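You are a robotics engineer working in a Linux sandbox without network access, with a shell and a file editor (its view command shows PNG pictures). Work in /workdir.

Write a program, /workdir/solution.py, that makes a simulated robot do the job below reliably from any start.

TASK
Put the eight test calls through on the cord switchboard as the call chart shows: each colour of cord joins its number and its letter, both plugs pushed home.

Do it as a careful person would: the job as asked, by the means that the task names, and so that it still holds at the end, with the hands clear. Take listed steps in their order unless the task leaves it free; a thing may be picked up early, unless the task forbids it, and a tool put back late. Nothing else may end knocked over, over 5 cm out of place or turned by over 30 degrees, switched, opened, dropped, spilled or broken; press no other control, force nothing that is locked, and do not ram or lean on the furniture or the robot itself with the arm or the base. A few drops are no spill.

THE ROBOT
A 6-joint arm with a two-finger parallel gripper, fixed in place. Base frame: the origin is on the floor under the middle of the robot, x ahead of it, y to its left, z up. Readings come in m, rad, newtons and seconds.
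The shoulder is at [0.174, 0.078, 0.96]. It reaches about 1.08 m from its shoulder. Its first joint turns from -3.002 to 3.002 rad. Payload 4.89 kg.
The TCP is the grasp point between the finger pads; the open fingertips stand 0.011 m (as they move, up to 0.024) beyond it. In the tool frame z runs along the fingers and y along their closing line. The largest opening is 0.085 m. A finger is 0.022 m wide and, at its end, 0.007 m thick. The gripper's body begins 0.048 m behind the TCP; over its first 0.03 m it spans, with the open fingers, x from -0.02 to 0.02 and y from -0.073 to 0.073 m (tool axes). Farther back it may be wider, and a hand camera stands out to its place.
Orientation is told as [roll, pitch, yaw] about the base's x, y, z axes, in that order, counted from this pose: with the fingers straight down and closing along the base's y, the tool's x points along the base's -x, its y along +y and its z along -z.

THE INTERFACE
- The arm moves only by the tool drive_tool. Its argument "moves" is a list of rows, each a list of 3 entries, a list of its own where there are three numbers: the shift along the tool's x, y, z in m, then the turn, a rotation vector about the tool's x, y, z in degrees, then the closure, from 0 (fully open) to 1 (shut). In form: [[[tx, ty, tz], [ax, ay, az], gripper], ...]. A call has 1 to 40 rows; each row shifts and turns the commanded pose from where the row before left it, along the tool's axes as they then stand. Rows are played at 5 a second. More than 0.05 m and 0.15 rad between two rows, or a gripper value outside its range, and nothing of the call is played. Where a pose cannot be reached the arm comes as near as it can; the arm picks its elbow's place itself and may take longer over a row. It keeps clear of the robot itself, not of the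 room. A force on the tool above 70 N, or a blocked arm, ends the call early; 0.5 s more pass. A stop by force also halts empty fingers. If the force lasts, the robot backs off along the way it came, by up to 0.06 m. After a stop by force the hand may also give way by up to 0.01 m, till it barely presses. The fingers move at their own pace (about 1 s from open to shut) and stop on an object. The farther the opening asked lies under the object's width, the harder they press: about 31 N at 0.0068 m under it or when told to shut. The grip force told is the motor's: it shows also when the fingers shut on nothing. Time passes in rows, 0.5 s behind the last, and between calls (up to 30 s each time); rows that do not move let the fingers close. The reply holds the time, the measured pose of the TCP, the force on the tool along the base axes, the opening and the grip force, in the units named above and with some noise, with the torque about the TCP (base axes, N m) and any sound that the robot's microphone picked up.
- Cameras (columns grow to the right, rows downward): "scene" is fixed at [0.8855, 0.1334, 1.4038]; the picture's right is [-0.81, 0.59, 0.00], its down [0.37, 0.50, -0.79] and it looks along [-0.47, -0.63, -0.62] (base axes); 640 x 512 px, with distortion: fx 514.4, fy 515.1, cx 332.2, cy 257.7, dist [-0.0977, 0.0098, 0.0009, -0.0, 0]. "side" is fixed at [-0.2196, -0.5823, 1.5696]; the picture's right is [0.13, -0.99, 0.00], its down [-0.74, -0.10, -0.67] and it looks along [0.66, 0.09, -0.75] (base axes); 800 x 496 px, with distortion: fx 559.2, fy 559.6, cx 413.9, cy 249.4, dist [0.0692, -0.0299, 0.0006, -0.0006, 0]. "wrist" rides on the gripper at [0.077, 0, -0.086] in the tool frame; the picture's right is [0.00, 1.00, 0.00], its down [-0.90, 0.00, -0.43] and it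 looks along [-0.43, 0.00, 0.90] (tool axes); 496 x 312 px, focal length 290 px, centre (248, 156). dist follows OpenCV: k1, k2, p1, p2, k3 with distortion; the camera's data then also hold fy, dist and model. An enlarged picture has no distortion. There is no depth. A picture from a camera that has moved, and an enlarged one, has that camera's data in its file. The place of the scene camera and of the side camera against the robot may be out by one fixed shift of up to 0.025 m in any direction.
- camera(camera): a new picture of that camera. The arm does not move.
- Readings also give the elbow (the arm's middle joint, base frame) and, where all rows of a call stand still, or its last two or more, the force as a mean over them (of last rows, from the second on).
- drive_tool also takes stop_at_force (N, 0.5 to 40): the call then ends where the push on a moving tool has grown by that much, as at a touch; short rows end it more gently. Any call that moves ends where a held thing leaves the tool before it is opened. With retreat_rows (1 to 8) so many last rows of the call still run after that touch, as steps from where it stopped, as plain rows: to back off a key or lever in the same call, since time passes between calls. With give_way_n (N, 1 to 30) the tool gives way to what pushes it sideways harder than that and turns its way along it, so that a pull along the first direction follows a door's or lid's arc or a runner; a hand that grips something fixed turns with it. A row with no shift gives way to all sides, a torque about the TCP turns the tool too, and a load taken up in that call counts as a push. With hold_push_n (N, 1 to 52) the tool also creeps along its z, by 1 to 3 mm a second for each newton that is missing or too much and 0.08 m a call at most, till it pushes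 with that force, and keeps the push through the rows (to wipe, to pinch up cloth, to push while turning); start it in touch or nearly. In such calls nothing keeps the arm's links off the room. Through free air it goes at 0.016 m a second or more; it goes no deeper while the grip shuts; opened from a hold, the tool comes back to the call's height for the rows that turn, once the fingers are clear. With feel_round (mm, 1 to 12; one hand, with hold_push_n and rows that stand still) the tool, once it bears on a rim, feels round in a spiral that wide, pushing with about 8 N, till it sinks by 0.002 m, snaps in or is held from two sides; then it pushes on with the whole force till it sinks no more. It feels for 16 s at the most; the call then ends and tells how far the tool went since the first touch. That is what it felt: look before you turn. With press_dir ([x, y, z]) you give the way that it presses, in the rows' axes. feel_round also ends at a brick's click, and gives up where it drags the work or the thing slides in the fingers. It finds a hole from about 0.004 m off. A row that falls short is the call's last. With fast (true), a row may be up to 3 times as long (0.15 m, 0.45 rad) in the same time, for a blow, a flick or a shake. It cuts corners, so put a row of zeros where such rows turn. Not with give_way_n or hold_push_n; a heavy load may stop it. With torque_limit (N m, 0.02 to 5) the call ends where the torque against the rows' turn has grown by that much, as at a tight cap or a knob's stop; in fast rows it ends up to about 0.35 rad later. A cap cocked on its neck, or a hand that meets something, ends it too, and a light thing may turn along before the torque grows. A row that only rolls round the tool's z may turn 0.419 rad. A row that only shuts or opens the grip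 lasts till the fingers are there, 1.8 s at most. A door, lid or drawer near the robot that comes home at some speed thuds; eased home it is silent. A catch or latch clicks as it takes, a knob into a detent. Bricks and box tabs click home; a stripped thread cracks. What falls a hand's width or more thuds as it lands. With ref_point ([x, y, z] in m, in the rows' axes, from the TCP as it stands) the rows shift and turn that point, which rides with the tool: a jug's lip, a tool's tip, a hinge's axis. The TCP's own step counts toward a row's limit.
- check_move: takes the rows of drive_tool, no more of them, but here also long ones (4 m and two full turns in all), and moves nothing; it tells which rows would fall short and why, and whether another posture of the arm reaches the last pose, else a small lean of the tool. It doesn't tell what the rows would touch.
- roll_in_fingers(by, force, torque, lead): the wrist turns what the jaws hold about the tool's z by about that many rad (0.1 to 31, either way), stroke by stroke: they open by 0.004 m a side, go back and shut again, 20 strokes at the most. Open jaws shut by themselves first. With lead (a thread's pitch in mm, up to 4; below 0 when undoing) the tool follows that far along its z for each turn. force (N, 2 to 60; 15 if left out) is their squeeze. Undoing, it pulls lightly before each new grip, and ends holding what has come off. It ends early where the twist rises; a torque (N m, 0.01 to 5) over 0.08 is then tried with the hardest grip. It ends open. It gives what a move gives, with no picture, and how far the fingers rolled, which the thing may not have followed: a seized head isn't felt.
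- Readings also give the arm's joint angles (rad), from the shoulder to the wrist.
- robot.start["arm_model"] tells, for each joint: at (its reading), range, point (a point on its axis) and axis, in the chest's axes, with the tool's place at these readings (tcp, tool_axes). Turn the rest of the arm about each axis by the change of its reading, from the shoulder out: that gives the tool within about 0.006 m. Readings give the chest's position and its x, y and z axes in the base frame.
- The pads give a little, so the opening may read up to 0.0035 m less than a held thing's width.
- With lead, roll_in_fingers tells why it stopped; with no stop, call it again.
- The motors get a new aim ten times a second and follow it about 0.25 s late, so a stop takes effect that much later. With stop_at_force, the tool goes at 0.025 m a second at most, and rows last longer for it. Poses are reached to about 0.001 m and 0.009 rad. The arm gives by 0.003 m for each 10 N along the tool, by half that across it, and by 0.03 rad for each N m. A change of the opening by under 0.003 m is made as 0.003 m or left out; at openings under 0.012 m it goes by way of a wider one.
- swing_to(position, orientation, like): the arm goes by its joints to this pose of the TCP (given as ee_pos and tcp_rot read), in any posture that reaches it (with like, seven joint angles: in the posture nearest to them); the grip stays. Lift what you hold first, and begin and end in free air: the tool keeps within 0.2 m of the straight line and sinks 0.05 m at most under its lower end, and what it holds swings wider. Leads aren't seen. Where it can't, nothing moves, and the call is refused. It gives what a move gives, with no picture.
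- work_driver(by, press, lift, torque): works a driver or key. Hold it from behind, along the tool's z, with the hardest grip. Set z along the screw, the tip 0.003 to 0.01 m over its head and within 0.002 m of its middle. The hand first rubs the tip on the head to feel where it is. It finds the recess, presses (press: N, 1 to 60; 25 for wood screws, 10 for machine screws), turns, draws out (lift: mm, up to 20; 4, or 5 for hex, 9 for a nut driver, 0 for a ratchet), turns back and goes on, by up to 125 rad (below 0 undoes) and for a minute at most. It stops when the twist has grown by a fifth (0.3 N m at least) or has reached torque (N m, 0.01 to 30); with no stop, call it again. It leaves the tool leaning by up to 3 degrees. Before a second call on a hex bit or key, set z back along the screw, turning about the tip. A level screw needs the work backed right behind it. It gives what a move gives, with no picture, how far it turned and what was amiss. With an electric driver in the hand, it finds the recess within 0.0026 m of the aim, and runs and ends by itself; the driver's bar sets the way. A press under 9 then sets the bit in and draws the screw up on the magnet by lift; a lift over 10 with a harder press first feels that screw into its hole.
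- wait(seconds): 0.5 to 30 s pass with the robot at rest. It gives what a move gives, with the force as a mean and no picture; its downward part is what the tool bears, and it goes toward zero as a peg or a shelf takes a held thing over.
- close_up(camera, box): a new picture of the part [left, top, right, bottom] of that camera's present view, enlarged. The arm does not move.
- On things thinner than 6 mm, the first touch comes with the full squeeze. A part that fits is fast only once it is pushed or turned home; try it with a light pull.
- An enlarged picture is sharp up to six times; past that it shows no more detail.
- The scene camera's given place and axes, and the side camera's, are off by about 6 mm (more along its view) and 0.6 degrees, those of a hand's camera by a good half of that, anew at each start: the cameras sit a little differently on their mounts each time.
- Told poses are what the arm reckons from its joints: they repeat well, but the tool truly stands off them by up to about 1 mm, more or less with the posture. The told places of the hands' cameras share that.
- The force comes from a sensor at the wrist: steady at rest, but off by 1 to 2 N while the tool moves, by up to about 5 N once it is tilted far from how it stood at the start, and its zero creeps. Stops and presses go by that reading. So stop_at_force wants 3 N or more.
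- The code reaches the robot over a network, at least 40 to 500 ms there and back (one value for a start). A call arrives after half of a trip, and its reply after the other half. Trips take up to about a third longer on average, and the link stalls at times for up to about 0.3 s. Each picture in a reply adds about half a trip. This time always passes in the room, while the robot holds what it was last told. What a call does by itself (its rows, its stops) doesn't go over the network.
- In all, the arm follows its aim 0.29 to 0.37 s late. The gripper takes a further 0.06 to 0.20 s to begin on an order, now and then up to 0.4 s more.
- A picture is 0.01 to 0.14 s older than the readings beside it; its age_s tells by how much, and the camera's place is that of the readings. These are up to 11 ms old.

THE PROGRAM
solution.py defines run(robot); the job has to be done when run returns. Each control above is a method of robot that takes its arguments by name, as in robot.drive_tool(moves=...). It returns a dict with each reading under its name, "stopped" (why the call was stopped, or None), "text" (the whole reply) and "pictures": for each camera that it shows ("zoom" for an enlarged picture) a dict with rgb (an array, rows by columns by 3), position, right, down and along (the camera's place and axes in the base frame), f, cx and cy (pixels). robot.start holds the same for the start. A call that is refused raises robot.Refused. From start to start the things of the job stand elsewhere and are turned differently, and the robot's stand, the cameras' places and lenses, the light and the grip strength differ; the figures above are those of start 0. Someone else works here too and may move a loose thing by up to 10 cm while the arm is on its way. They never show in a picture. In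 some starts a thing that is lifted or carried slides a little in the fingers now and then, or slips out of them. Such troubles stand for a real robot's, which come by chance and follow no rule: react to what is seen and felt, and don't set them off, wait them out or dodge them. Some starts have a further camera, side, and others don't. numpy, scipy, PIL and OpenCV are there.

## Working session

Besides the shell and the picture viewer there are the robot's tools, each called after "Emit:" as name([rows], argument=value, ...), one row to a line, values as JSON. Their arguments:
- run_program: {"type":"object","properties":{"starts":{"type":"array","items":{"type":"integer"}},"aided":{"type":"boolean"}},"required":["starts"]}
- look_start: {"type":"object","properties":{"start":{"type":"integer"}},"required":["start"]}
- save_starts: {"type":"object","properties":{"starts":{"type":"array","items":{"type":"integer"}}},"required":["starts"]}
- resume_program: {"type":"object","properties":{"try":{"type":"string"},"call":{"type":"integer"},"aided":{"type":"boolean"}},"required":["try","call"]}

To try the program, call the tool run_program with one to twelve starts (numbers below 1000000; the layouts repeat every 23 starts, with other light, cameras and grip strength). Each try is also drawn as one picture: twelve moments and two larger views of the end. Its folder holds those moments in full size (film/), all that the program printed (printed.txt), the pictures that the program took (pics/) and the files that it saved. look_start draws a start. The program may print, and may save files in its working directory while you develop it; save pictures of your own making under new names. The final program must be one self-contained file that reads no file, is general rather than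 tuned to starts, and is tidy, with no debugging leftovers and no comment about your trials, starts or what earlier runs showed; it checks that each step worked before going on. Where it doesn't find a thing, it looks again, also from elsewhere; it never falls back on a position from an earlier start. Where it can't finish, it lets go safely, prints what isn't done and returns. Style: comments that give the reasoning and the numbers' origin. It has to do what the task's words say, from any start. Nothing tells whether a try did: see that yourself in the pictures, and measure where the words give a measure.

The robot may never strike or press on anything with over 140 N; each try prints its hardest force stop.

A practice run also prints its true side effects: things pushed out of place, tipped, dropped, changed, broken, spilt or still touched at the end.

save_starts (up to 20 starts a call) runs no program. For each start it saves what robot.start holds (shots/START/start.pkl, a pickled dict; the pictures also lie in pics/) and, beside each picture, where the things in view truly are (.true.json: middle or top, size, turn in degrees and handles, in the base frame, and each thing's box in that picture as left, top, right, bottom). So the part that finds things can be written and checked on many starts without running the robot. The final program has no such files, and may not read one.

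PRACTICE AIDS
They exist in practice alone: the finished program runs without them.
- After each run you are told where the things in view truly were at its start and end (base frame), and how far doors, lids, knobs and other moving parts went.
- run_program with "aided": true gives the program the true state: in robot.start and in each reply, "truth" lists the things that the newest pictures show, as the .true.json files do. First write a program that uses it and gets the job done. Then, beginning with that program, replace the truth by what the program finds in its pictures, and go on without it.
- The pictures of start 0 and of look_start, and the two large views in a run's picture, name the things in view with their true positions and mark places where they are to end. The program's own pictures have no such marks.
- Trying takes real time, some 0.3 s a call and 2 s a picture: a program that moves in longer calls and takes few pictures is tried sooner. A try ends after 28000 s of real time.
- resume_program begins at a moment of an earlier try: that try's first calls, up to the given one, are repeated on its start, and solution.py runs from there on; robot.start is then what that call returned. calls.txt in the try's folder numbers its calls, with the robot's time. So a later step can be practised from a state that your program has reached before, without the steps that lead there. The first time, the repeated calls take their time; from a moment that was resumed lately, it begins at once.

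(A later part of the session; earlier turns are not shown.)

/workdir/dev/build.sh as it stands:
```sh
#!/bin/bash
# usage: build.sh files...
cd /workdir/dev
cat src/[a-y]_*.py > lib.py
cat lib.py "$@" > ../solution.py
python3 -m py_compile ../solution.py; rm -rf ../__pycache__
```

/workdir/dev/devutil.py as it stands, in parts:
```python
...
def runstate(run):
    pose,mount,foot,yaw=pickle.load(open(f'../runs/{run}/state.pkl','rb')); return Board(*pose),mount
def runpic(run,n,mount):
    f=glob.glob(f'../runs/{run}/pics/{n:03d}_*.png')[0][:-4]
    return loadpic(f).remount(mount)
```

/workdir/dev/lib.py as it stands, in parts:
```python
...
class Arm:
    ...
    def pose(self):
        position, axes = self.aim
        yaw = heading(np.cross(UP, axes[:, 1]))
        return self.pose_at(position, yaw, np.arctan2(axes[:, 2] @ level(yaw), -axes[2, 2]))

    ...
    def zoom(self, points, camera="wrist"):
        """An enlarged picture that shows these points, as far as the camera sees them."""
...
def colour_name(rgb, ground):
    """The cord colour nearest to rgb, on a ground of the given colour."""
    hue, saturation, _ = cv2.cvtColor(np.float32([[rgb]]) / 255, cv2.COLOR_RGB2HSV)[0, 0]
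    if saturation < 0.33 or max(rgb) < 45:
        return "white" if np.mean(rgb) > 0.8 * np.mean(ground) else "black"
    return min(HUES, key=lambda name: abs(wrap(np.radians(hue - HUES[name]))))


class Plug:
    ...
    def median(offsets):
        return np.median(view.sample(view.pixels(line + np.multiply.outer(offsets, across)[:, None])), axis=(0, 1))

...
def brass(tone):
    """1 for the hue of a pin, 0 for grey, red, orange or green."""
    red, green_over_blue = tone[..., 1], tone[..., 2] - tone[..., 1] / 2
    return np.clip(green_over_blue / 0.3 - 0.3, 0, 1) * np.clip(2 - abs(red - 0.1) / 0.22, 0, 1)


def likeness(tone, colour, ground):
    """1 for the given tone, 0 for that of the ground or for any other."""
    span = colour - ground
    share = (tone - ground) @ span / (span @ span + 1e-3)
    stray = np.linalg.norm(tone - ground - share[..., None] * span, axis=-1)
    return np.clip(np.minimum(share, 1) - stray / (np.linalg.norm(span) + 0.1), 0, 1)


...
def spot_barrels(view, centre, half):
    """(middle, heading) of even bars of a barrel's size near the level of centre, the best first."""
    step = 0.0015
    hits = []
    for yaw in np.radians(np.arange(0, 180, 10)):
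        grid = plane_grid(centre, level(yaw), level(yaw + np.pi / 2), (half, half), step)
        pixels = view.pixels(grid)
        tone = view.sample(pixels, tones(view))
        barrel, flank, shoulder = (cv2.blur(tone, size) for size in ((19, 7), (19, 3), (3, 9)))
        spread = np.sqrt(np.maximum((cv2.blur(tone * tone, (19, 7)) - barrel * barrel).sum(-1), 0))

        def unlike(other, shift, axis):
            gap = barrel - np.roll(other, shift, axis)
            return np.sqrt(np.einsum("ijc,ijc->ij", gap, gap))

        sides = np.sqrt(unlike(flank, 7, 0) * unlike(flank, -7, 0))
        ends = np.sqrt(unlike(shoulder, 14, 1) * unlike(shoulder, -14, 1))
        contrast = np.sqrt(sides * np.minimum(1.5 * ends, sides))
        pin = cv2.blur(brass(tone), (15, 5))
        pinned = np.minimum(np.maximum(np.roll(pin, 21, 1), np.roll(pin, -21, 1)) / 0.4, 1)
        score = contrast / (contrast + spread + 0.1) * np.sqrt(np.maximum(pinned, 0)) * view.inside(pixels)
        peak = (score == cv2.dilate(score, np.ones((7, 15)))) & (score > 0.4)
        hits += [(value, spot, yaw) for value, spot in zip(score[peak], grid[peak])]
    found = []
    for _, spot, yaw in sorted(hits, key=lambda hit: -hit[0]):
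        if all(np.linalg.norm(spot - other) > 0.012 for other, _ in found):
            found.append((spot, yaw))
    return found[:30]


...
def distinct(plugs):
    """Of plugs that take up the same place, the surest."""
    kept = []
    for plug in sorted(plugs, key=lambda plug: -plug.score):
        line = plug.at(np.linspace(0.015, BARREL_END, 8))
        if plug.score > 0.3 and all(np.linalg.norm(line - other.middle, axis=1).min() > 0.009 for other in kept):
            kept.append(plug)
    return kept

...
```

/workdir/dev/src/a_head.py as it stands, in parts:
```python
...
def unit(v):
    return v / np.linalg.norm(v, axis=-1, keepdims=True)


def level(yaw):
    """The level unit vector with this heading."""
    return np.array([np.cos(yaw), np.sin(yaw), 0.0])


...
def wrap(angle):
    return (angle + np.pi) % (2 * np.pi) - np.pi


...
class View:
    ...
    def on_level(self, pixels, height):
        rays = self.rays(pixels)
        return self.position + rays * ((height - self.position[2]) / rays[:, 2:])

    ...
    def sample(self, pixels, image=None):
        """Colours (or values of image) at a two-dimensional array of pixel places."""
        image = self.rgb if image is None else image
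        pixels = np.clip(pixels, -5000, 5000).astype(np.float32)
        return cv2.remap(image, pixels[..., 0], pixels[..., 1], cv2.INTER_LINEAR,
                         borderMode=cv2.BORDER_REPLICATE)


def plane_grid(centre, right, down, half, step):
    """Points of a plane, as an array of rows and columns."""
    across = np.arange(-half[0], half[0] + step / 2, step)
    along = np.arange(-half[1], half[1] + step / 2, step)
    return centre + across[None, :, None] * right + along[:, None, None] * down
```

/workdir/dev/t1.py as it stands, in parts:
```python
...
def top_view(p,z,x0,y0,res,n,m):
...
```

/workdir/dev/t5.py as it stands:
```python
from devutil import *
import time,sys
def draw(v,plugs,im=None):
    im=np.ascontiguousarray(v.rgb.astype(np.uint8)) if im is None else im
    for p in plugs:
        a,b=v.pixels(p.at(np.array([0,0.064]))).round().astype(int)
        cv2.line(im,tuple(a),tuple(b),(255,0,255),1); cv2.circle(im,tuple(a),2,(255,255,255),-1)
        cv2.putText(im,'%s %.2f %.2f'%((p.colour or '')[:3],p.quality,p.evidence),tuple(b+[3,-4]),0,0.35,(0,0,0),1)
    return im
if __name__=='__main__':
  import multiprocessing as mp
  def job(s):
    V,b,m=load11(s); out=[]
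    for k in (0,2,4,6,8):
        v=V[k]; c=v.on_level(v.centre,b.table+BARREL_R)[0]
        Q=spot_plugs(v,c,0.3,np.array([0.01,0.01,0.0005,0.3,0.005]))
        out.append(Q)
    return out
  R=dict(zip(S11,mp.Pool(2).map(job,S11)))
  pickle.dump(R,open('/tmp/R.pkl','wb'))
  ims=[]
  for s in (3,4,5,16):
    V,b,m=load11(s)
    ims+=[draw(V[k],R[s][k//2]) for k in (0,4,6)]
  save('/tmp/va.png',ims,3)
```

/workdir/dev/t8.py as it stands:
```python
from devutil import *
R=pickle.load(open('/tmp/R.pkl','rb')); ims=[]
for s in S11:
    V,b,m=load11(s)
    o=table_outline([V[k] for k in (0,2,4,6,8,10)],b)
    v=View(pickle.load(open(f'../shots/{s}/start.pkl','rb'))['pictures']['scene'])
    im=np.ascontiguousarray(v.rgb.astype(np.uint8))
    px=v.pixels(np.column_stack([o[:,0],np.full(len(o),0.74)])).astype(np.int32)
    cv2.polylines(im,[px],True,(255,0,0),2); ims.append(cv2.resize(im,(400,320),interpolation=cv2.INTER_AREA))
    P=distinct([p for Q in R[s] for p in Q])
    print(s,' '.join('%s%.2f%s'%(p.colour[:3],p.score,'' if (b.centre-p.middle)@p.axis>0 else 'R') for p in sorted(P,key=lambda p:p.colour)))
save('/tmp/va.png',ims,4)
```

View /tmp/va.png

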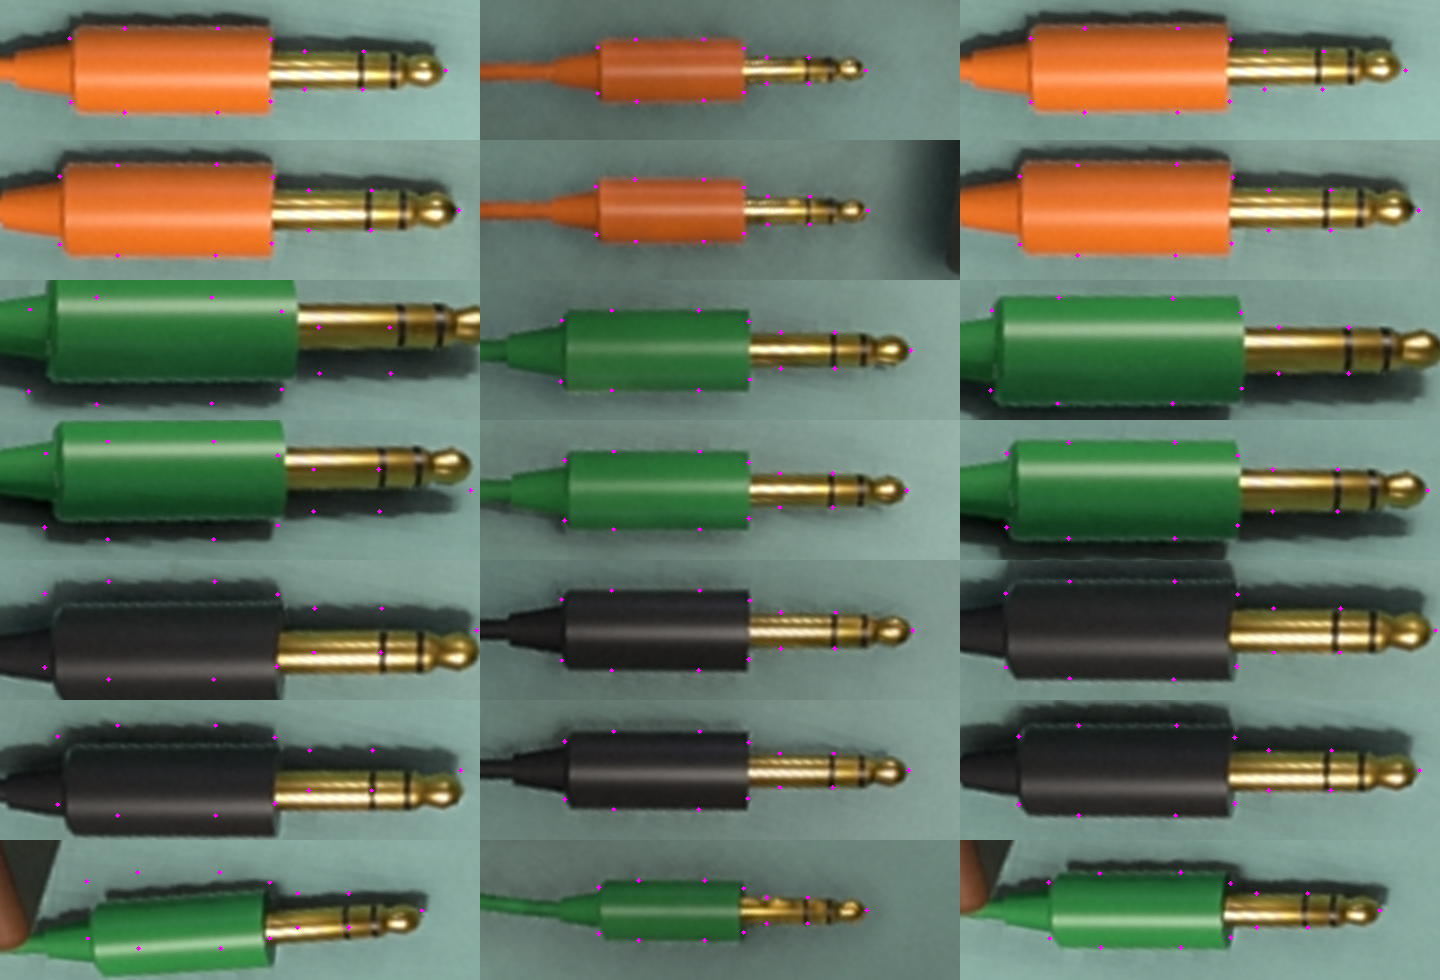

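```bash
cd /workdir/dev; cat > src/d_plug.py <<'E'

PIN_LENGTH, PIN_R = 0.030, 0.0032
BARREL_END, BARREL_R = 0.064, 0.00725
PLUG_LENGTH = 0.074
BARREL_MIDDLE = (PIN_LENGTH + BARREL_END) / 2
HUES = {"red": 3, "orange": 23, "yellow": 47, "green": 130, "blue": 222, "purple": 273}


def plug_probes():
    """Spots just inside and outside a plug's outline: way back from the tip, way off the axis,
    how far an end face bulges there when seen aslant, and their weights for brass and for barrel."""
    rows = []
    for inward in (-2.4, -1.4, -0.5, 0.5, 1.4, 2.4):
        sign = np.sign(inward)
        rows += [(inward, off, 0, sign, 0) for off in (-0.8, 0.8)]
        for side in (-1, 1):
            rows += [(back, side * (3.1 - inward), 0, sign, 0) for back in (3, 12, 17, 21, 25)]
            rows += [(back, side * (7.2 - inward), 0, 0, sign) for back in (34, 43, 52, 60)]
            rows += [(30 + inward, side * 5.3, -4.9, 0, sign), (64 - inward, side * 5.7, 4.4, 0, sign)]
    rows = np.array(rows) * [1e-3, 1e-3, 1e-3, 1, 1]
    rows[:, 3:] /= (rows[:, 3:] > 0).sum(0)
    return rows.T


PROBES = plug_probes()


def tones(view):
    """Brightness, redness and yellowness as logarithms. Shade changes only the first, so it counts little."""
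    if not hasattr(view, "tones"):
        mix = np.array([[0.07, 0.07, 0.07], [1, -1, 0], [0.5, 0.5, -1]], np.float32)
        view.tones = np.log(cv2.GaussianBlur(view.rgb, (0, 0), 0.7) + 15) @ mix.T
    return view.tones


def brass(tone):
    """1 for the hue of a pin, 0 for grey, red, orange or green."""
    red, green_over_blue = tone[..., 1], tone[..., 2] - tone[..., 1] / 2
    return np.clip(green_over_blue / 0.3 - 0.4, 0, 1) * np.clip(2 - abs(red - 0.1) / 0.22, 0, 1)


def likeness(tone, colour, ground):
    """1 for the given tone, 0 for that of the ground or for any other."""
    span = colour - ground
    share = (tone - ground) @ span / (span @ span + 0.005)
    stray = np.linalg.norm(tone - ground - share[..., None] * span, axis=-1) / (np.linalg.norm(span) + 0.1)
    return np.clip(1.5 * np.minimum(share, 1) - 0.25 - stray, 0, 1)


def colour_name(rgb, ground):
    """The cord colour nearest to rgb, on a ground of the given colour."""
    hue, saturation, _ = cv2.cvtColor(np.float32([[rgb]]) / 255, cv2.COLOR_RGB2HSV)[0, 0]
    if saturation < 0.33 or max(rgb) < 45:
        return "white" if np.mean(rgb) > 0.8 * np.mean(ground) else "black"
    return min(HUES, key=lambda name: abs(wrap(np.radians(hue - HUES[name]))))


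def pin_direction(yaw, dip):
    return np.stack([np.cos(yaw) * np.cos(dip), np.sin(yaw) * np.cos(dip), -np.sin(dip)], -1)


class Plug:
    """The middle of a plug's barrel, and the heading and dip of the way its pin points."""

    def __init__(self, pose, colour=None):
        self.pose, self.colour = np.array(pose, float), colour
        self.middle, (self.yaw, self.dip) = self.pose[:3], self.pose[3:]
        self.axis = pin_direction(self.yaw, self.dip)
        self.tip = self.middle + BARREL_MIDDLE * self.axis

    def at(self, back):
        return self.tip - np.multiply.outer(back, self.axis)

    def patch(self, view, first, last, offsets, image=None):
        """What a picture shows on a stretch of the plug's axis, at some offsets from it."""
        across = unit(np.cross(self.axis, self.middle - view.position))
        points = self.at(np.linspace(first, last, 12)) + np.multiply.outer(offsets, across)[:, None]
        return view.sample(view.pixels(points), image)

    def shades(self, view, image=None):
        """The barrel's colour, and that of the ground beside the plug."""
        return (np.median(self.patch(view, 0.037, 0.057, np.linspace(-0.004, 0.004, 5), image), axis=(0, 1)),
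                np.median(self.patch(view, 0.0, 0.07, np.array([-0.02, -0.016, -0.012, 0.012, 0.016, 0.02]), image), axis=(0, 1)))


def plug_match(view, poses, barrel, ground):
    """For each pose, how well pin and barrel stand out from what is round them, each up to 1."""
    back, off, bulge, *weights = PROBES
    axis = pin_direction(poses[:, 3], poses[:, 4])[:, None]
    sight = unit(poses[:, None, :3] + (BARREL_MIDDLE - back[:, None]) * axis - view.position)
    across = np.cross(axis, sight)
    sine = np.maximum(np.linalg.norm(across, axis=-1), 0.3)
    back = back + bulge * abs(np.sum(axis * sight, axis=-1)) / sine
    pixels = view.pixels(poses[:, None, :3] + (BARREL_MIDDLE - back)[..., None] * axis + (off / sine)[..., None] * across)
    tone, inside = view.sample(pixels, tones(view)), view.inside(pixels)
    return np.column_stack([(brass(tone) * inside) @ weights[0], (likeness(tone, barrel, ground) * inside) @ weights[1]])


def fit_plug(views, guess, spread, rounds=10, tries=120, shades=None):
    """The pose near guess that matches the pictures best. Each column of spread is a way it may be off."""
    shades = shades or [guess.shades(views[0], tones(views[0]))] * len(views)
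    random = np.random.default_rng(0)
    mean, root = np.zeros(spread.shape[1]), np.eye(spread.shape[1])
    for _ in range(rounds):
        steps = mean + random.normal(size=(tries, len(mean))) @ root.T
        poses = guess.pose + steps @ spread.T
        merit = sum(plug_match(view, poses, *shade).mean(1) for view, shade in zip(views, shades))
        elite = steps[np.argsort(0.004 * np.sum(steps ** 2, axis=1) - merit)[:tries // 7]]
        root = np.linalg.cholesky((elite - mean).T @ (elite - mean) / len(elite) * 0.8 + 0.2 * root @ root.T)
        mean = elite.mean(0)
    plug = Plug(guess.pose + spread @ mean, guess.colour)
    match = np.maximum([plug_match(view, plug.pose[None], *shade)[0] for view, shade in zip(views, shades)], 0)
    plug.quality = np.sqrt(match.prod(1)).mean()
    return plug


def on_a_level(shift, angle):
    return np.diag([shift, shift, 0, angle, 0])[:, [0, 1, 3]]


def cord_side(view, plug):
    """Above 0 where a cord of the barrel's colour leaves the tail, below where it seems to leave the tip."""
    sweep, shades = np.linspace(-0.010, 0.010, 15), plug.shades(view, tones(view))
    ahead, behind = (likeness(plug.patch(view, *stretch, sweep, tones(view)), *shades).max(0).mean()
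                     for stretch in ((-0.014, -0.004), (0.098, 0.108)))
    return behind - ahead


def spot_barrels(view, centre, half):
    """(middle, heading) of even bars of a barrel's size near the level of centre, the best first."""
    step = 0.0015
    hits = []
    for yaw in np.radians(np.arange(0, 180, 10)):
        grid = plane_grid(centre, level(yaw), level(yaw + np.pi / 2), (half, half), step)
        pixels = view.pixels(grid)
        tone = view.sample(pixels, tones(view))
        barrel, flank, shoulder = (cv2.blur(tone, size) for size in ((19, 7), (19, 3), (3, 9)))
        spread = np.sqrt(np.maximum((cv2.blur(tone * tone, (19, 7)) - barrel * barrel).sum(-1), 0))

        def unlike(other, shift, axis):
            gap = barrel - np.roll(other, shift, axis)
            return np.sqrt(np.einsum("ijc,ijc->ij", gap, gap))

        sides = np.sqrt(unlike(flank, 7, 0) * unlike(flank, -7, 0))
        ends = np.sqrt(unlike(shoulder, 14, 1) * unlike(shoulder, -14, 1))
        contrast = np.sqrt(sides * np.minimum(1.5 * ends, sides))
        pin = cv2.blur(brass(tone), (15, 5))
        pinned = np.clip(np.maximum(np.roll(pin, 21, 1), np.roll(pin, -21, 1)) / 0.3, 0, 1)
        score = contrast / (contrast + spread + 0.07) * np.sqrt(pinned) * view.inside(pixels)
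        peak = (score == cv2.dilate(score, np.ones((7, 15)))) & (score > 0.4)
        hits += [(value, spot, yaw) for value, spot in zip(score[peak], grid[peak])]
    found = []
    for _, spot, yaw in sorted(hits, key=lambda hit: -hit[0]):
        if all(np.linalg.norm(spot - other) > 0.012 for other, _ in found):
            found.append((spot, yaw))
    return found[:20]


def spot_plugs(view, centre, half):
    """The plugs that one picture shows, taken to lie on the level of centre; the surest first."""
    plugs = []
    for spot, yaw in spot_barrels(view, centre, half):
        for way in (yaw, yaw + np.pi):
            guess = Plug([*spot, way, 0])
            if brass(guess.patch(view, 0, 0.028, np.linspace(-0.006, 0.006, 7), tones(view))).mean() > 0.05:
                plug = fit_plug([view], guess, on_a_level(0.002, 0.07), rounds=6, tries=56)
                plug.colour = colour_name(*plug.shades(view))
                # A yellow cord looks like a pin, but it goes on where a pin would end.
                plug.score = plug.quality * min(1, 0.8 + 0.5 * cord_side(view, plug))
                plugs.append(plug)
    return distinct(plugs)


def distinct(plugs):
    """Of plugs that take up the same place, the surest."""
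    kept = []
    for plug in sorted(plugs, key=lambda plug: -plug.score):
        line = plug.at(np.linspace(0.015, BARREL_END, 8))
        if plug.score > 0.2 and all(np.linalg.norm(line - other.middle, axis=1).min() > 0.009 for other in kept):
            kept.append(plug)
    return kept


def raise_plug(plug, top_view, side_view):
    """A plug spotted from above, with the height and dip that a second picture gives it."""
    ray = unit(top_view.position - plug.middle)
    shades = [plug.shades(top_view, tones(top_view))] * 2
    heights, dips = np.meshgrid(np.arange(-0.004, 0.075, 0.002), np.radians(np.arange(-45, 61, 3)))
    # Turning about the line that keeps the plug's picture in the top view on its axis.
    lift = unit(ray - (ray @ plug.axis) * plug.axis)
    axes = np.cos(dips).reshape(-1, 1) * plug.axis - np.sin(dips).reshape(-1, 1) * lift
    poses = np.column_stack([plug.middle + heights.reshape(-1, 1) * ray, np.arctan2(axes[:, 1], axes[:, 0]), -np.arcsin(axes[:, 2])])
    merit = sum(plug_match(view, poses, *shades[0]).mean(1) for view in (top_view, side_view))
    best = Plug(poses[np.argmax(merit)], plug.colour)
    return fit_plug([top_view, side_view], best, np.diag([0.0015, 0.0015, 0.002, 0.03, 0.05]), shades=shades)
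E
./build.sh; cat > t10.py <<'E'
from devutil import *
import time
np.set_printoptions(precision=2)
if __name__=='__main__':
  for run,ns in (('012_start9',(40,43)),('012_start9',(106,109)),('012_start9',(181,183)),('012_start9',(139,141)),('012_start9',(212,214)),('012_start1',(79,81)),('012_start2',(34,36))):
    b,m=runstate(run)
    if run.endswith('2'): ns=[int(f[-12:-9]) for f in sorted(glob.glob(f'../runs/{run}/pics/*zoom.png'))][9:11]
    V=[runpic(run,n,m) for n in ns]; t=time.time()
    P=spot_plugs(V[1],V[1].on_level([248,156],b.table+BARREL_R)[0],0.17); t=time.time()-t
    out=[]
    for p in P:
        f=raise_plug(p,V[1],V[0]); out.append('%s s%.2f q%.2f z%.1f d%.1f'%(p.colour[:3],p.score,f.quality,(f.middle[2]-b.table-BARREL_R)*1000,np.degrees(f.dip)))
    print(run[4:],'%.1fs'%t,' | '.join(out))
E
python3 t10.py; sed -i 's/Q=spot_plugs(v,c,0.3,np.array(\[0.01,0.01,0.0005,0.3,0.005\]))/Q=spot_plugs(v,c,0.3)/; s/p.quality,p.evidence/p.quality,p.score/' t5.py; time OMP_NUM_THREADS=1 python3 t5.py; python3 t8.py
```

```text
start9 0.6s ora s0.83 q0.84 z-1.0 d0.9 | red s0.83 q0.42 z-4.5 d1.3 | yel s0.82 q0.81 z-0.5 d2.7 | yel s0.82 q0.41 z-0.3 d3.2 | ora s0.81 q0.83 z-0.6 d1.5 | red s0.80 q0.64 z-0.6 d-0.1
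start9 0.3s gre s0.89 q0.88 z0.1 d1.2 | gre s0.89 q0.90 z0.1 d1.5 | pur s0.58 q0.49 z0.1 d1.8
start9 0.4s red s0.87 q0.84 z0.3 d1.0 | bla s0.73 q0.63 z-0.2 d1.1 | bla s0.72 q0.68 z-0.4 d0.6
start9 0.5s gre s0.87 q0.86 z-0.3 d1.4 | blu s0.86 q0.87 z0.2 d1.6 | blu s0.61 q0.61 z0.5 d1.6 | whi s0.28 q0.17 z53.3 d54.2 | ora s0.21 q0.21 z66.1 d57.9 | bla s0.20 q0.18 z33.5 d-24.3 | ora s0.20 q0.13 z47.1 d13.1
start9 0.4s red s0.79 q0.41 z-4.5 d1.8 | red s0.79 q0.41 z-0.5 d3.4 | bla s0.67 q0.65 z-0.9 d-0.2
start1 0.5s red s0.88 q0.90 z0.3 d1.2 | red s0.73 q0.75 z0.5 d1.5 | bla s0.66 q0.69 z0.4 d0.8 | ora s0.65 q0.64 z10.8 d22.1 | bla s0.64 q0.43 z60.7 d-3.6
start2 0.6s ora s0.77 q0.80 z0.5 d1.4 | red s0.76 q0.80 z0.7 d0.9 | yel s0.76 q0.79 z0.2 d2.2 | ora s0.75 q0.79 z0.3 d2.0 | yel s0.27 q0.21 z1.9 d-41.8 | bla s0.21 q0.14 z30.9 d-36.3
1 bla0.66 bla0.65 bla0.24 blu0.73 blu0.72 gre0.74 gre0.70 ora0.71 ora0.71 ora0.29R ora0.24R pur0.73 pur0.69 red0.73 red0.73 whi0.58 whi0.54 whi0.26R whi0.24 whi0.23 whi0.22 whi0.21 whi0.21 whi0.21 yel0.71 yel0.70
3 bla0.59 bla0.54 blu0.78 blu0.66 gre0.70 gre0.68 ora0.70 ora0.68 ora0.26R ora0.24R ora0.22R pur0.67 pur0.66 red0.68 red0.64 whi0.70 whi0.67 whi0.28R whi0.25 whi0.22 whi0.21 yel0.63 yel0.59 yel0.29R
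4 bla0.53 bla0.51 blu0.70 blu0.68 gre0.75 gre0.72 ora0.68 pur0.72 pur0.70 red0.75 red0.67 whi0.58 whi0.57 whi0.32R whi0.26R whi0.23 whi0.21 yel0.64 yel0.54
5 bla0.43 bla0.41 bla0.24 blu0.63 blu0.52 gre0.64 gre0.60 ora0.76 ora0.73 ora0.23R ora0.22R pur0.71 pur0.68 red0.52 red0.52 whi0.60 whi0.60 whi0.33 whi0.27R whi0.24R yel0.54 yel0.50
6 bla0.56 bla0.45 blu0.61 blu0.60 gre0.67 gre0.62 ora0.57 ora0.44 ora0.24R ora0.20R pur0.59 pur0.55 red0.56 red0.54 whi0.52 whi0.51 whi0.27 whi0.23 whi0.23 yel0.50 yel0.46 yel0.31 yel0.20R
9 bla0.61 bla0.47 bla0.21 blu0.64 blu0.63 gre0.72 gre0.69 ora0.55 ora0.53 ora0.28R ora0.27R ora0.22R ora0.21R pur0.67 pur0.59 red0.56 red0.55 whi0.63 whi0.47 whi0.21 whi0.20R yel0.58 yel0.53
11 bla0.54 bla0.48 blu0.61 blu0.47 gre0.67 gre0.66 ora0.59 ora0.51 ora0.27R ora0.23 ora0.22R ora0.21 pur0.66 pur0.62 red0.62 red0.60 whi0.54 whi0.51 whi0.28R whi0.21 whi0.21 whi0.21R yel0.64 yel0.62
12 bla0.61 bla0.54 bla0.23 blu0.76 blu0.62 gre0.74 gre0.65 ora0.70 ora0.66 pur0.75 pur0.74 red0.74 red0.70 whi0.69 whi0.51 whi0.32 whi0.24 whi0.20R yel0.65 yel0.61 yel0.22R
16 bla0.53 bla0.51 blu0.66 blu0.65 gre0.73 gre0.69 ora0.56 ora0.23 pur0.67 pur0.64 red0.67 red0.63 whi0.28 whi0.26R whi0.24 whi0.23 whi0.22 whi0.22 whi0.21 yel0.66 yel0.44
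18 bla0.52 bla0.40 blu0.66 blu0.65 gre0.68 gre0.67 ora0.67 ora0.64 ora0.26R ora0.26R ora0.21R pur0.69 pur0.67 red0.69 red0.63 whi0.52 whi0.51 whi0.24R whi0.23 yel0.56 yel0.54
19 bla0.45 blu0.74 blu0.71 gre0.75 gre0.48 ora0.61 ora0.60 ora0.28R ora0.26R pur0.74 pur0.68 red0.65 red0.61 whi0.61 whi0.46 whi0.24 yel0.60 yel0.58
21 bla0.64 bla0.59 bla0.22 blu0.59 blu0.58 gre0.69 gre0.67 ora0.67 ora0.41 ora0.31R pur0.62 pur0.60 red0.66 red0.64 whi0.52 whi0.47 whi0.24 yel0.60 yel0.54
real	0m30.030s
user	0m55.210s
sys	0m2.218s
```

```bash
cd /workdir/dev; ls -la . src; cat build.sh; cat src/a_head.py src/b_board.py
```

```text
.:
total 11376
drwxr-xr-x 3 agent agent    4096 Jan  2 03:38 .
drwxr-xr-x 7 agent agent    4096 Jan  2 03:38 ..
-rwxr-xr-x 1 agent agent     176 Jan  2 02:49 build.sh
-rw-r--r-- 1 agent agent    2029 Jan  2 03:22 dbg.py
-rw-r--r-- 1 agent agent    1534 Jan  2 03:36 devutil.py
-rw-r--r-- 1 agent agent     921 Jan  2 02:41 exp1.py
-rw-r--r-- 1 agent agent    3020 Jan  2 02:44 exp2.py
-rw-r--r-- 1 agent agent     711 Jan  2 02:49 exp3.py
-rw-r--r-- 1 agent agent    1599 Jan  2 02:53 exp4.py
-rw-r--r-- 1 agent agent     693 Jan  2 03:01 exp5.py
-rw-r--r-- 1 agent agent    3511 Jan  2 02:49 expcommon.py
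-rw-r--r-- 1 agent agent    1150 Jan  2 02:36 geo.py
-rw-r--r-- 1 agent agent   59499 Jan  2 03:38 lib.py
-rw-r--r-- 1 agent agent 2110635 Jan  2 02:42 m0.png
-rw-r--r-- 1 agent agent 4189654 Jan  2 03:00 m1.png
-rw-r--r-- 1 agent agent 3042729 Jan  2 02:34 m2.png
-rw-r--r-- 1 agent agent 2134531 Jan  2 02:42 m4.png
-rw-r--r-- 1 agent agent     636 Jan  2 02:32 montage.py
-rw-r--r-- 1 agent agent      33 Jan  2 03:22 order.py
drwxr-xr-x 2 agent agent    4096 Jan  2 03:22 src
-rw-r--r-- 1 agent agent    1197 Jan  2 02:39 t1.py
-rw-r--r-- 1 agent agent     790 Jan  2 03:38 t10.py
-rw-r--r-- 1 agent agent     372 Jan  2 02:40 t2.py
-rw-r--r-- 1 agent agent     449 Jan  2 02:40 t3.py
-rw-r--r-- 1 agent agent    1120 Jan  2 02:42 t4.py
-rw-r--r-- 1 agent agent     915 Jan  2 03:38 t5.py
-rw-r--r-- 1 agent agent     736 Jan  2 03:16 t6.py
-rw-r--r-- 1 agent agent    1321 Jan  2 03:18 t7.py
-rw-r--r-- 1 agent agent     697 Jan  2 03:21 t8.py
-rw-r--r-- 1 agent agent    1408 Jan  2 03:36 t9.py

src:
total 80
drwxr-xr-x 2 agent agent  4096 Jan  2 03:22 .
drwxr-xr-x 3 agent agent  4096 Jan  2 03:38 ..
-rw-r--r-- 1 agent agent  3976 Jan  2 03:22 a_head.py
-rw-r--r-- 1 agent agent  5048 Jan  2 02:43 b_board.py
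-rw-r--r-- 1 agent agent  7223 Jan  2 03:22 c_arm.py
-rw-r--r-- 1 agent agent  9912 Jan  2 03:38 d_plug.py
-rw-r--r-- 1 agent agent  4863 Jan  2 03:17 e_chart.py
-rw-r--r-- 1 agent agent  7805 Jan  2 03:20 f_room.py
-rw-r--r-- 1 agent agent 20672 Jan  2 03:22 g_job.py
#!/bin/bash
# usage: build.sh files...
cd /workdir/dev
cat src/[a-y]_*.py > lib.py
cat lib.py "$@" > ../solution.py
python3 -m py_compile ../solution.py; rm -rf ../__pycache__
from copy import copy
from functools import lru_cache

import cv2
import numpy as np
from scipy.optimize import least_squares, linear_sum_assignment
from scipy.spatial.transform import Rotation

UP = np.array([0.0, 0.0, 1.0])
TOOL_AT_ZERO = np.diag([-1.0, 1.0, -1.0])   # the tool's axes at roll = pitch = yaw = 0

PITCH = 0.040
ROW_GAP = 0.070
RING_R = 0.0086
BOARD_HALF = np.array([0.171, 0.073])
BOARD_HEIGHT = 0.060
JACKS = "12345678ABCDEFGH"


def unit(v):
    return v / np.linalg.norm(v, axis=-1, keepdims=True)


def level(yaw):
    """The level unit vector with this heading."""
    return np.array([np.cos(yaw), np.sin(yaw), 0.0])


def heading(v):
    return float(np.arctan2(v[1], v[0]))


def wrap(angle):
    return (angle + np.pi) % (2 * np.pi) - np.pi


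def turn(rotvec):
    return Rotation.from_rotvec(rotvec).as_matrix()


def hand_axes(yaw, tilt):
    """Tool axes with a level closing line: x heads for yaw, z tips that way by tilt."""
    ahead = level(yaw)
    z = ahead * np.sin(tilt) - UP * np.cos(tilt)
    x = ahead * np.cos(tilt) + UP * np.sin(tilt)
    return np.column_stack([x, np.cross(z, x), z])


class View:
    """A picture with its camera."""

    def __init__(self, picture):
        self.rgb = np.asarray(picture["rgb"], np.float32)
        self.position = np.array(picture["position"], float)
        axes = np.column_stack([picture[k] for k in ("right", "down", "along")])
        self.axes = Rotation.from_matrix(axes).as_matrix()
        self.told = (self.position, self.axes)
        self.focal = np.array([picture["f"], picture.get("fy", picture["f"])], float)
        self.centre = np.array([picture["cx"], picture["cy"]], float) - 0.5
        self.dist = picture.get("dist")
        self.size = np.array(self.rgb.shape[1::-1])

    def remount(self, error):
        """Correct the told pose by a shift and a turn in the camera's own axes."""
        position, axes = self.told
        self.position = position + axes @ error[:3]
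        self.axes = axes @ turn(error[3:])
        return self

    def pixels(self, points):
        seen = (points - self.position) @ self.axes
        depth = np.maximum(seen[..., 2], 1e-3)
        x, y = seen[..., 0] / depth, seen[..., 1] / depth
        if self.dist is not None:
            k1, k2, p1, p2, k3 = self.dist
            r2 = np.minimum(x * x + y * y, 1.5)   # the polynomial folds back far outside the picture
            gain = 1 + r2 * (k1 + r2 * (k2 + r2 * k3))
            x, y = (x * gain + 2 * p1 * x * y + p2 * (r2 + 2 * x * x),
                    y * gain + p1 * (r2 + 2 * y * y) + 2 * p2 * x * y)
        return np.stack([x, y], -1) * self.focal + self.centre

    def rays(self, pixels):
        flat = (np.asarray(pixels, float).reshape(-1, 2) - self.centre) / self.focal
        if self.dist is not None:
            flat = cv2.undistortPoints(flat[:, None], np.eye(3), np.array(self.dist, float))[:, 0]
        return unit(np.column_stack([flat, np.ones(len(flat))]) @ self.axes.T)

    def on_level(self, pixels, height):
        rays = self.rays(pixels)
        return self.position + rays * ((height - self.position[2]) / rays[:, 2:])

    def inside(self, pixels, margin=0):
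        return np.all((pixels >= margin) & (pixels <= self.size - 1 - margin), axis=-1)

    def sample(self, pixels, image=None):
        """Colours (or values of image) at a two-dimensional array of pixel places."""
        image = self.rgb if image is None else image
        pixels = np.clip(pixels, -5000, 5000).astype(np.float32)
        return cv2.remap(image, pixels[..., 0], pixels[..., 1], cv2.INTER_LINEAR,
                         borderMode=cv2.BORDER_REPLICATE)


def plane_grid(centre, right, down, half, step):
    """Points of a plane, as an array of rows and columns."""
    across = np.arange(-half[0], half[0] + step / 2, step)
    along = np.arange(-half[1], half[1] + step / 2, step)
    return centre + across[None, :, None] * right + along[:, None, None] * down


class Board:
    """The switchboard: x runs from jack 8 to jack 1, y from the numbers to the letters."""

    def __init__(self, x, y, top, yaw):
        self.pose = np.array([x, y, top, yaw], float)
        self.centre, self.top, self.yaw = self.pose[:3], top, yaw
        self.table = top - BOARD_HEIGHT
        self.axes = turn(UP * yaw)
        index = np.arange(16)
        flat = np.column_stack([(3.5 - index % 8) * PITCH, (index // 8 - 0.5) * ROW_GAP, 0 * index])
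        self.jacks = self.centre + flat @ self.axes.T

    def jack(self, name):
        return self.jacks[JACKS.index(name)]

    def local(self, points):
        return (points - self.centre) @ self.axes


def brassiness(rgb):
    """How yellow a pixel is, whatever its brightness."""
    return (0.5 * (rgb[..., 0] + rgb[..., 1]) - rgb[..., 2]) / (rgb.mean(-1) + 25)


def find_board(view, top, centre, half):
    step = 0.002
    grid = plane_grid(np.append(centre[:2], top), level(0), level(np.pi / 2), (half, half), step)
    pixels = view.pixels(grid)
    rgb = view.sample(pixels)
    signal = brassiness(rgb) + 0.5 * np.log(rgb.mean(-1) + 25)
    blob = cv2.GaussianBlur(signal, (0, 0), 2.5) - cv2.GaussianBlur(signal, (0, 0), 6)
    yellow = brassiness(rgb)
    yellow = cv2.GaussianBlur(yellow, (0, 0), 2.5) - cv2.GaussianBlur(yellow, (0, 0), 6)
    peak = (yellow == cv2.dilate(yellow, np.ones((9, 9)))) & (yellow > 0.03) & view.inside(pixels, 3)
    spots = grid[peak][np.argsort(-yellow[peak])[:150]]
    best = (0, None)
    gaps = np.linalg.norm(spots[:, None] - spots, axis=-1)
    for a, b in zip(*np.nonzero(abs(gaps - 3 * PITCH) < 0.008)):
        yaw = heading(spots[b] - spots[a])
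        if (spots[a] @ level(yaw + np.pi / 2)) > 0:
            continue
        model = Board(0, 0, 0, yaw).jacks
        scale = gaps[a, b] / (3 * PITCH)
        for anchor in (3, 4, 5, 6, 7, 11, 12, 13, 14, 15):
            placed = spots[a] + (model - model[anchor]) * scale
            miss = np.linalg.norm(placed[:, None] - spots, axis=-1).min(1)
            score = np.clip(1.5 - miss / 0.004, 0, 1).sum()
            if score > best[0]:
                best = (score, Board(*placed.mean(0), yaw))
    return best


def ring_centre(view, guess, search):
    """The pixel of a jack's middle, from the outer edge of its brass ring, or None."""
    step = 0.00025
    if not view.inside(view.pixels(guess), 2):
        return None
    half = RING_R + 0.003 + search
    grid = plane_grid(guess, level(0), level(np.pi / 2), (half, half), 2 * step)
    radius = np.hypot(*np.mgrid[-21:22, -21:22]) * 2 * step
    ring = ((radius > 0.55 * RING_R) & (radius < RING_R)).astype(np.float32)
    match = cv2.matchTemplate(brassiness(view.sample(view.pixels(grid))), ring, cv2.TM_CCOEFF_NORMED)
    _, quality, _, (col, row) = cv2.minMaxLoc(match)
    if quality < 0.5:
        return None
    centre = grid[row + 21, col + 21]
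    angles = np.linspace(0, 2 * np.pi, 48, endpoint=False)
    spokes = np.column_stack([np.cos(angles), np.sin(angles), 0 * angles])
    radii = RING_R + np.arange(-8, 9) * step
    for _ in range(2):
        pixels = view.pixels(centre + spokes[:, None] * radii[:, None])
        light = view.sample(pixels)[..., :2].mean(-1)
        fall = np.maximum(light[:, :-1] - light[:, 1:], 0) ** 2
        edge = fall @ (radii[:-1] + step / 2) / (fall.sum(1) + 1e-9)
        good = view.inside(pixels).all(1) & (light[:, :6].max(1) > 1.25 * light[:, -6:].min(1) + 5)
        design = np.column_stack([spokes[:, :2], np.ones(len(spokes))])
        for limit in (0.0008, 0.0004, 0.0003):
            if good.sum() < 32:
                return None
            fit = np.linalg.lstsq(design[good], edge[good], rcond=None)[0]
            good &= abs(design @ fit - edge) < limit
        centre = centre + np.append(fit[:2], 0)
    return view.pixels(centre) if abs(fit[2] - RING_R) < 0.001 else None


def see_rings(view, board, search):
    found = [(k, ring_centre(view, jack, search)) for k, jack in enumerate(board.jacks)]
    found = [(k, pixel) for k, pixel in found if pixel is not None]
    return view, np.array([k for k, _ in found], int), np.array([p for _, p in found]).reshape(-1, 2)


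def fit_board(sightings, board, mount, free_mount=True):
    """The board's pose and the wrist camera's mounting error that explain the rings best."""
    spread = np.array([0.004] * 3 + [0.006] * 3) * (1 if free_mount else 1e-3)

    def misses(guess):
        jacks = Board(*guess[:4]).jacks
        parts = [(guess[4:] - mount) / spread * 0.3]
        for view, index, pixels in sightings:
            view.remount(guess[4:])
            metres = np.linalg.norm(jacks[index] - view.position, axis=1) / view.focal[0]
            parts.append(((view.pixels(jacks[index]) - pixels) * metres[:, None]).ravel() / 0.0003)
        return np.concatenate(parts)

    fit = least_squares(misses, np.append(board.pose, mount), loss="soft_l1", x_scale=0.001)
    error = 0.0003 * np.sqrt(np.mean(misses(fit.x)[6:] ** 2))
    return Board(*fit.x[:4]), fit.x[4:], error
```

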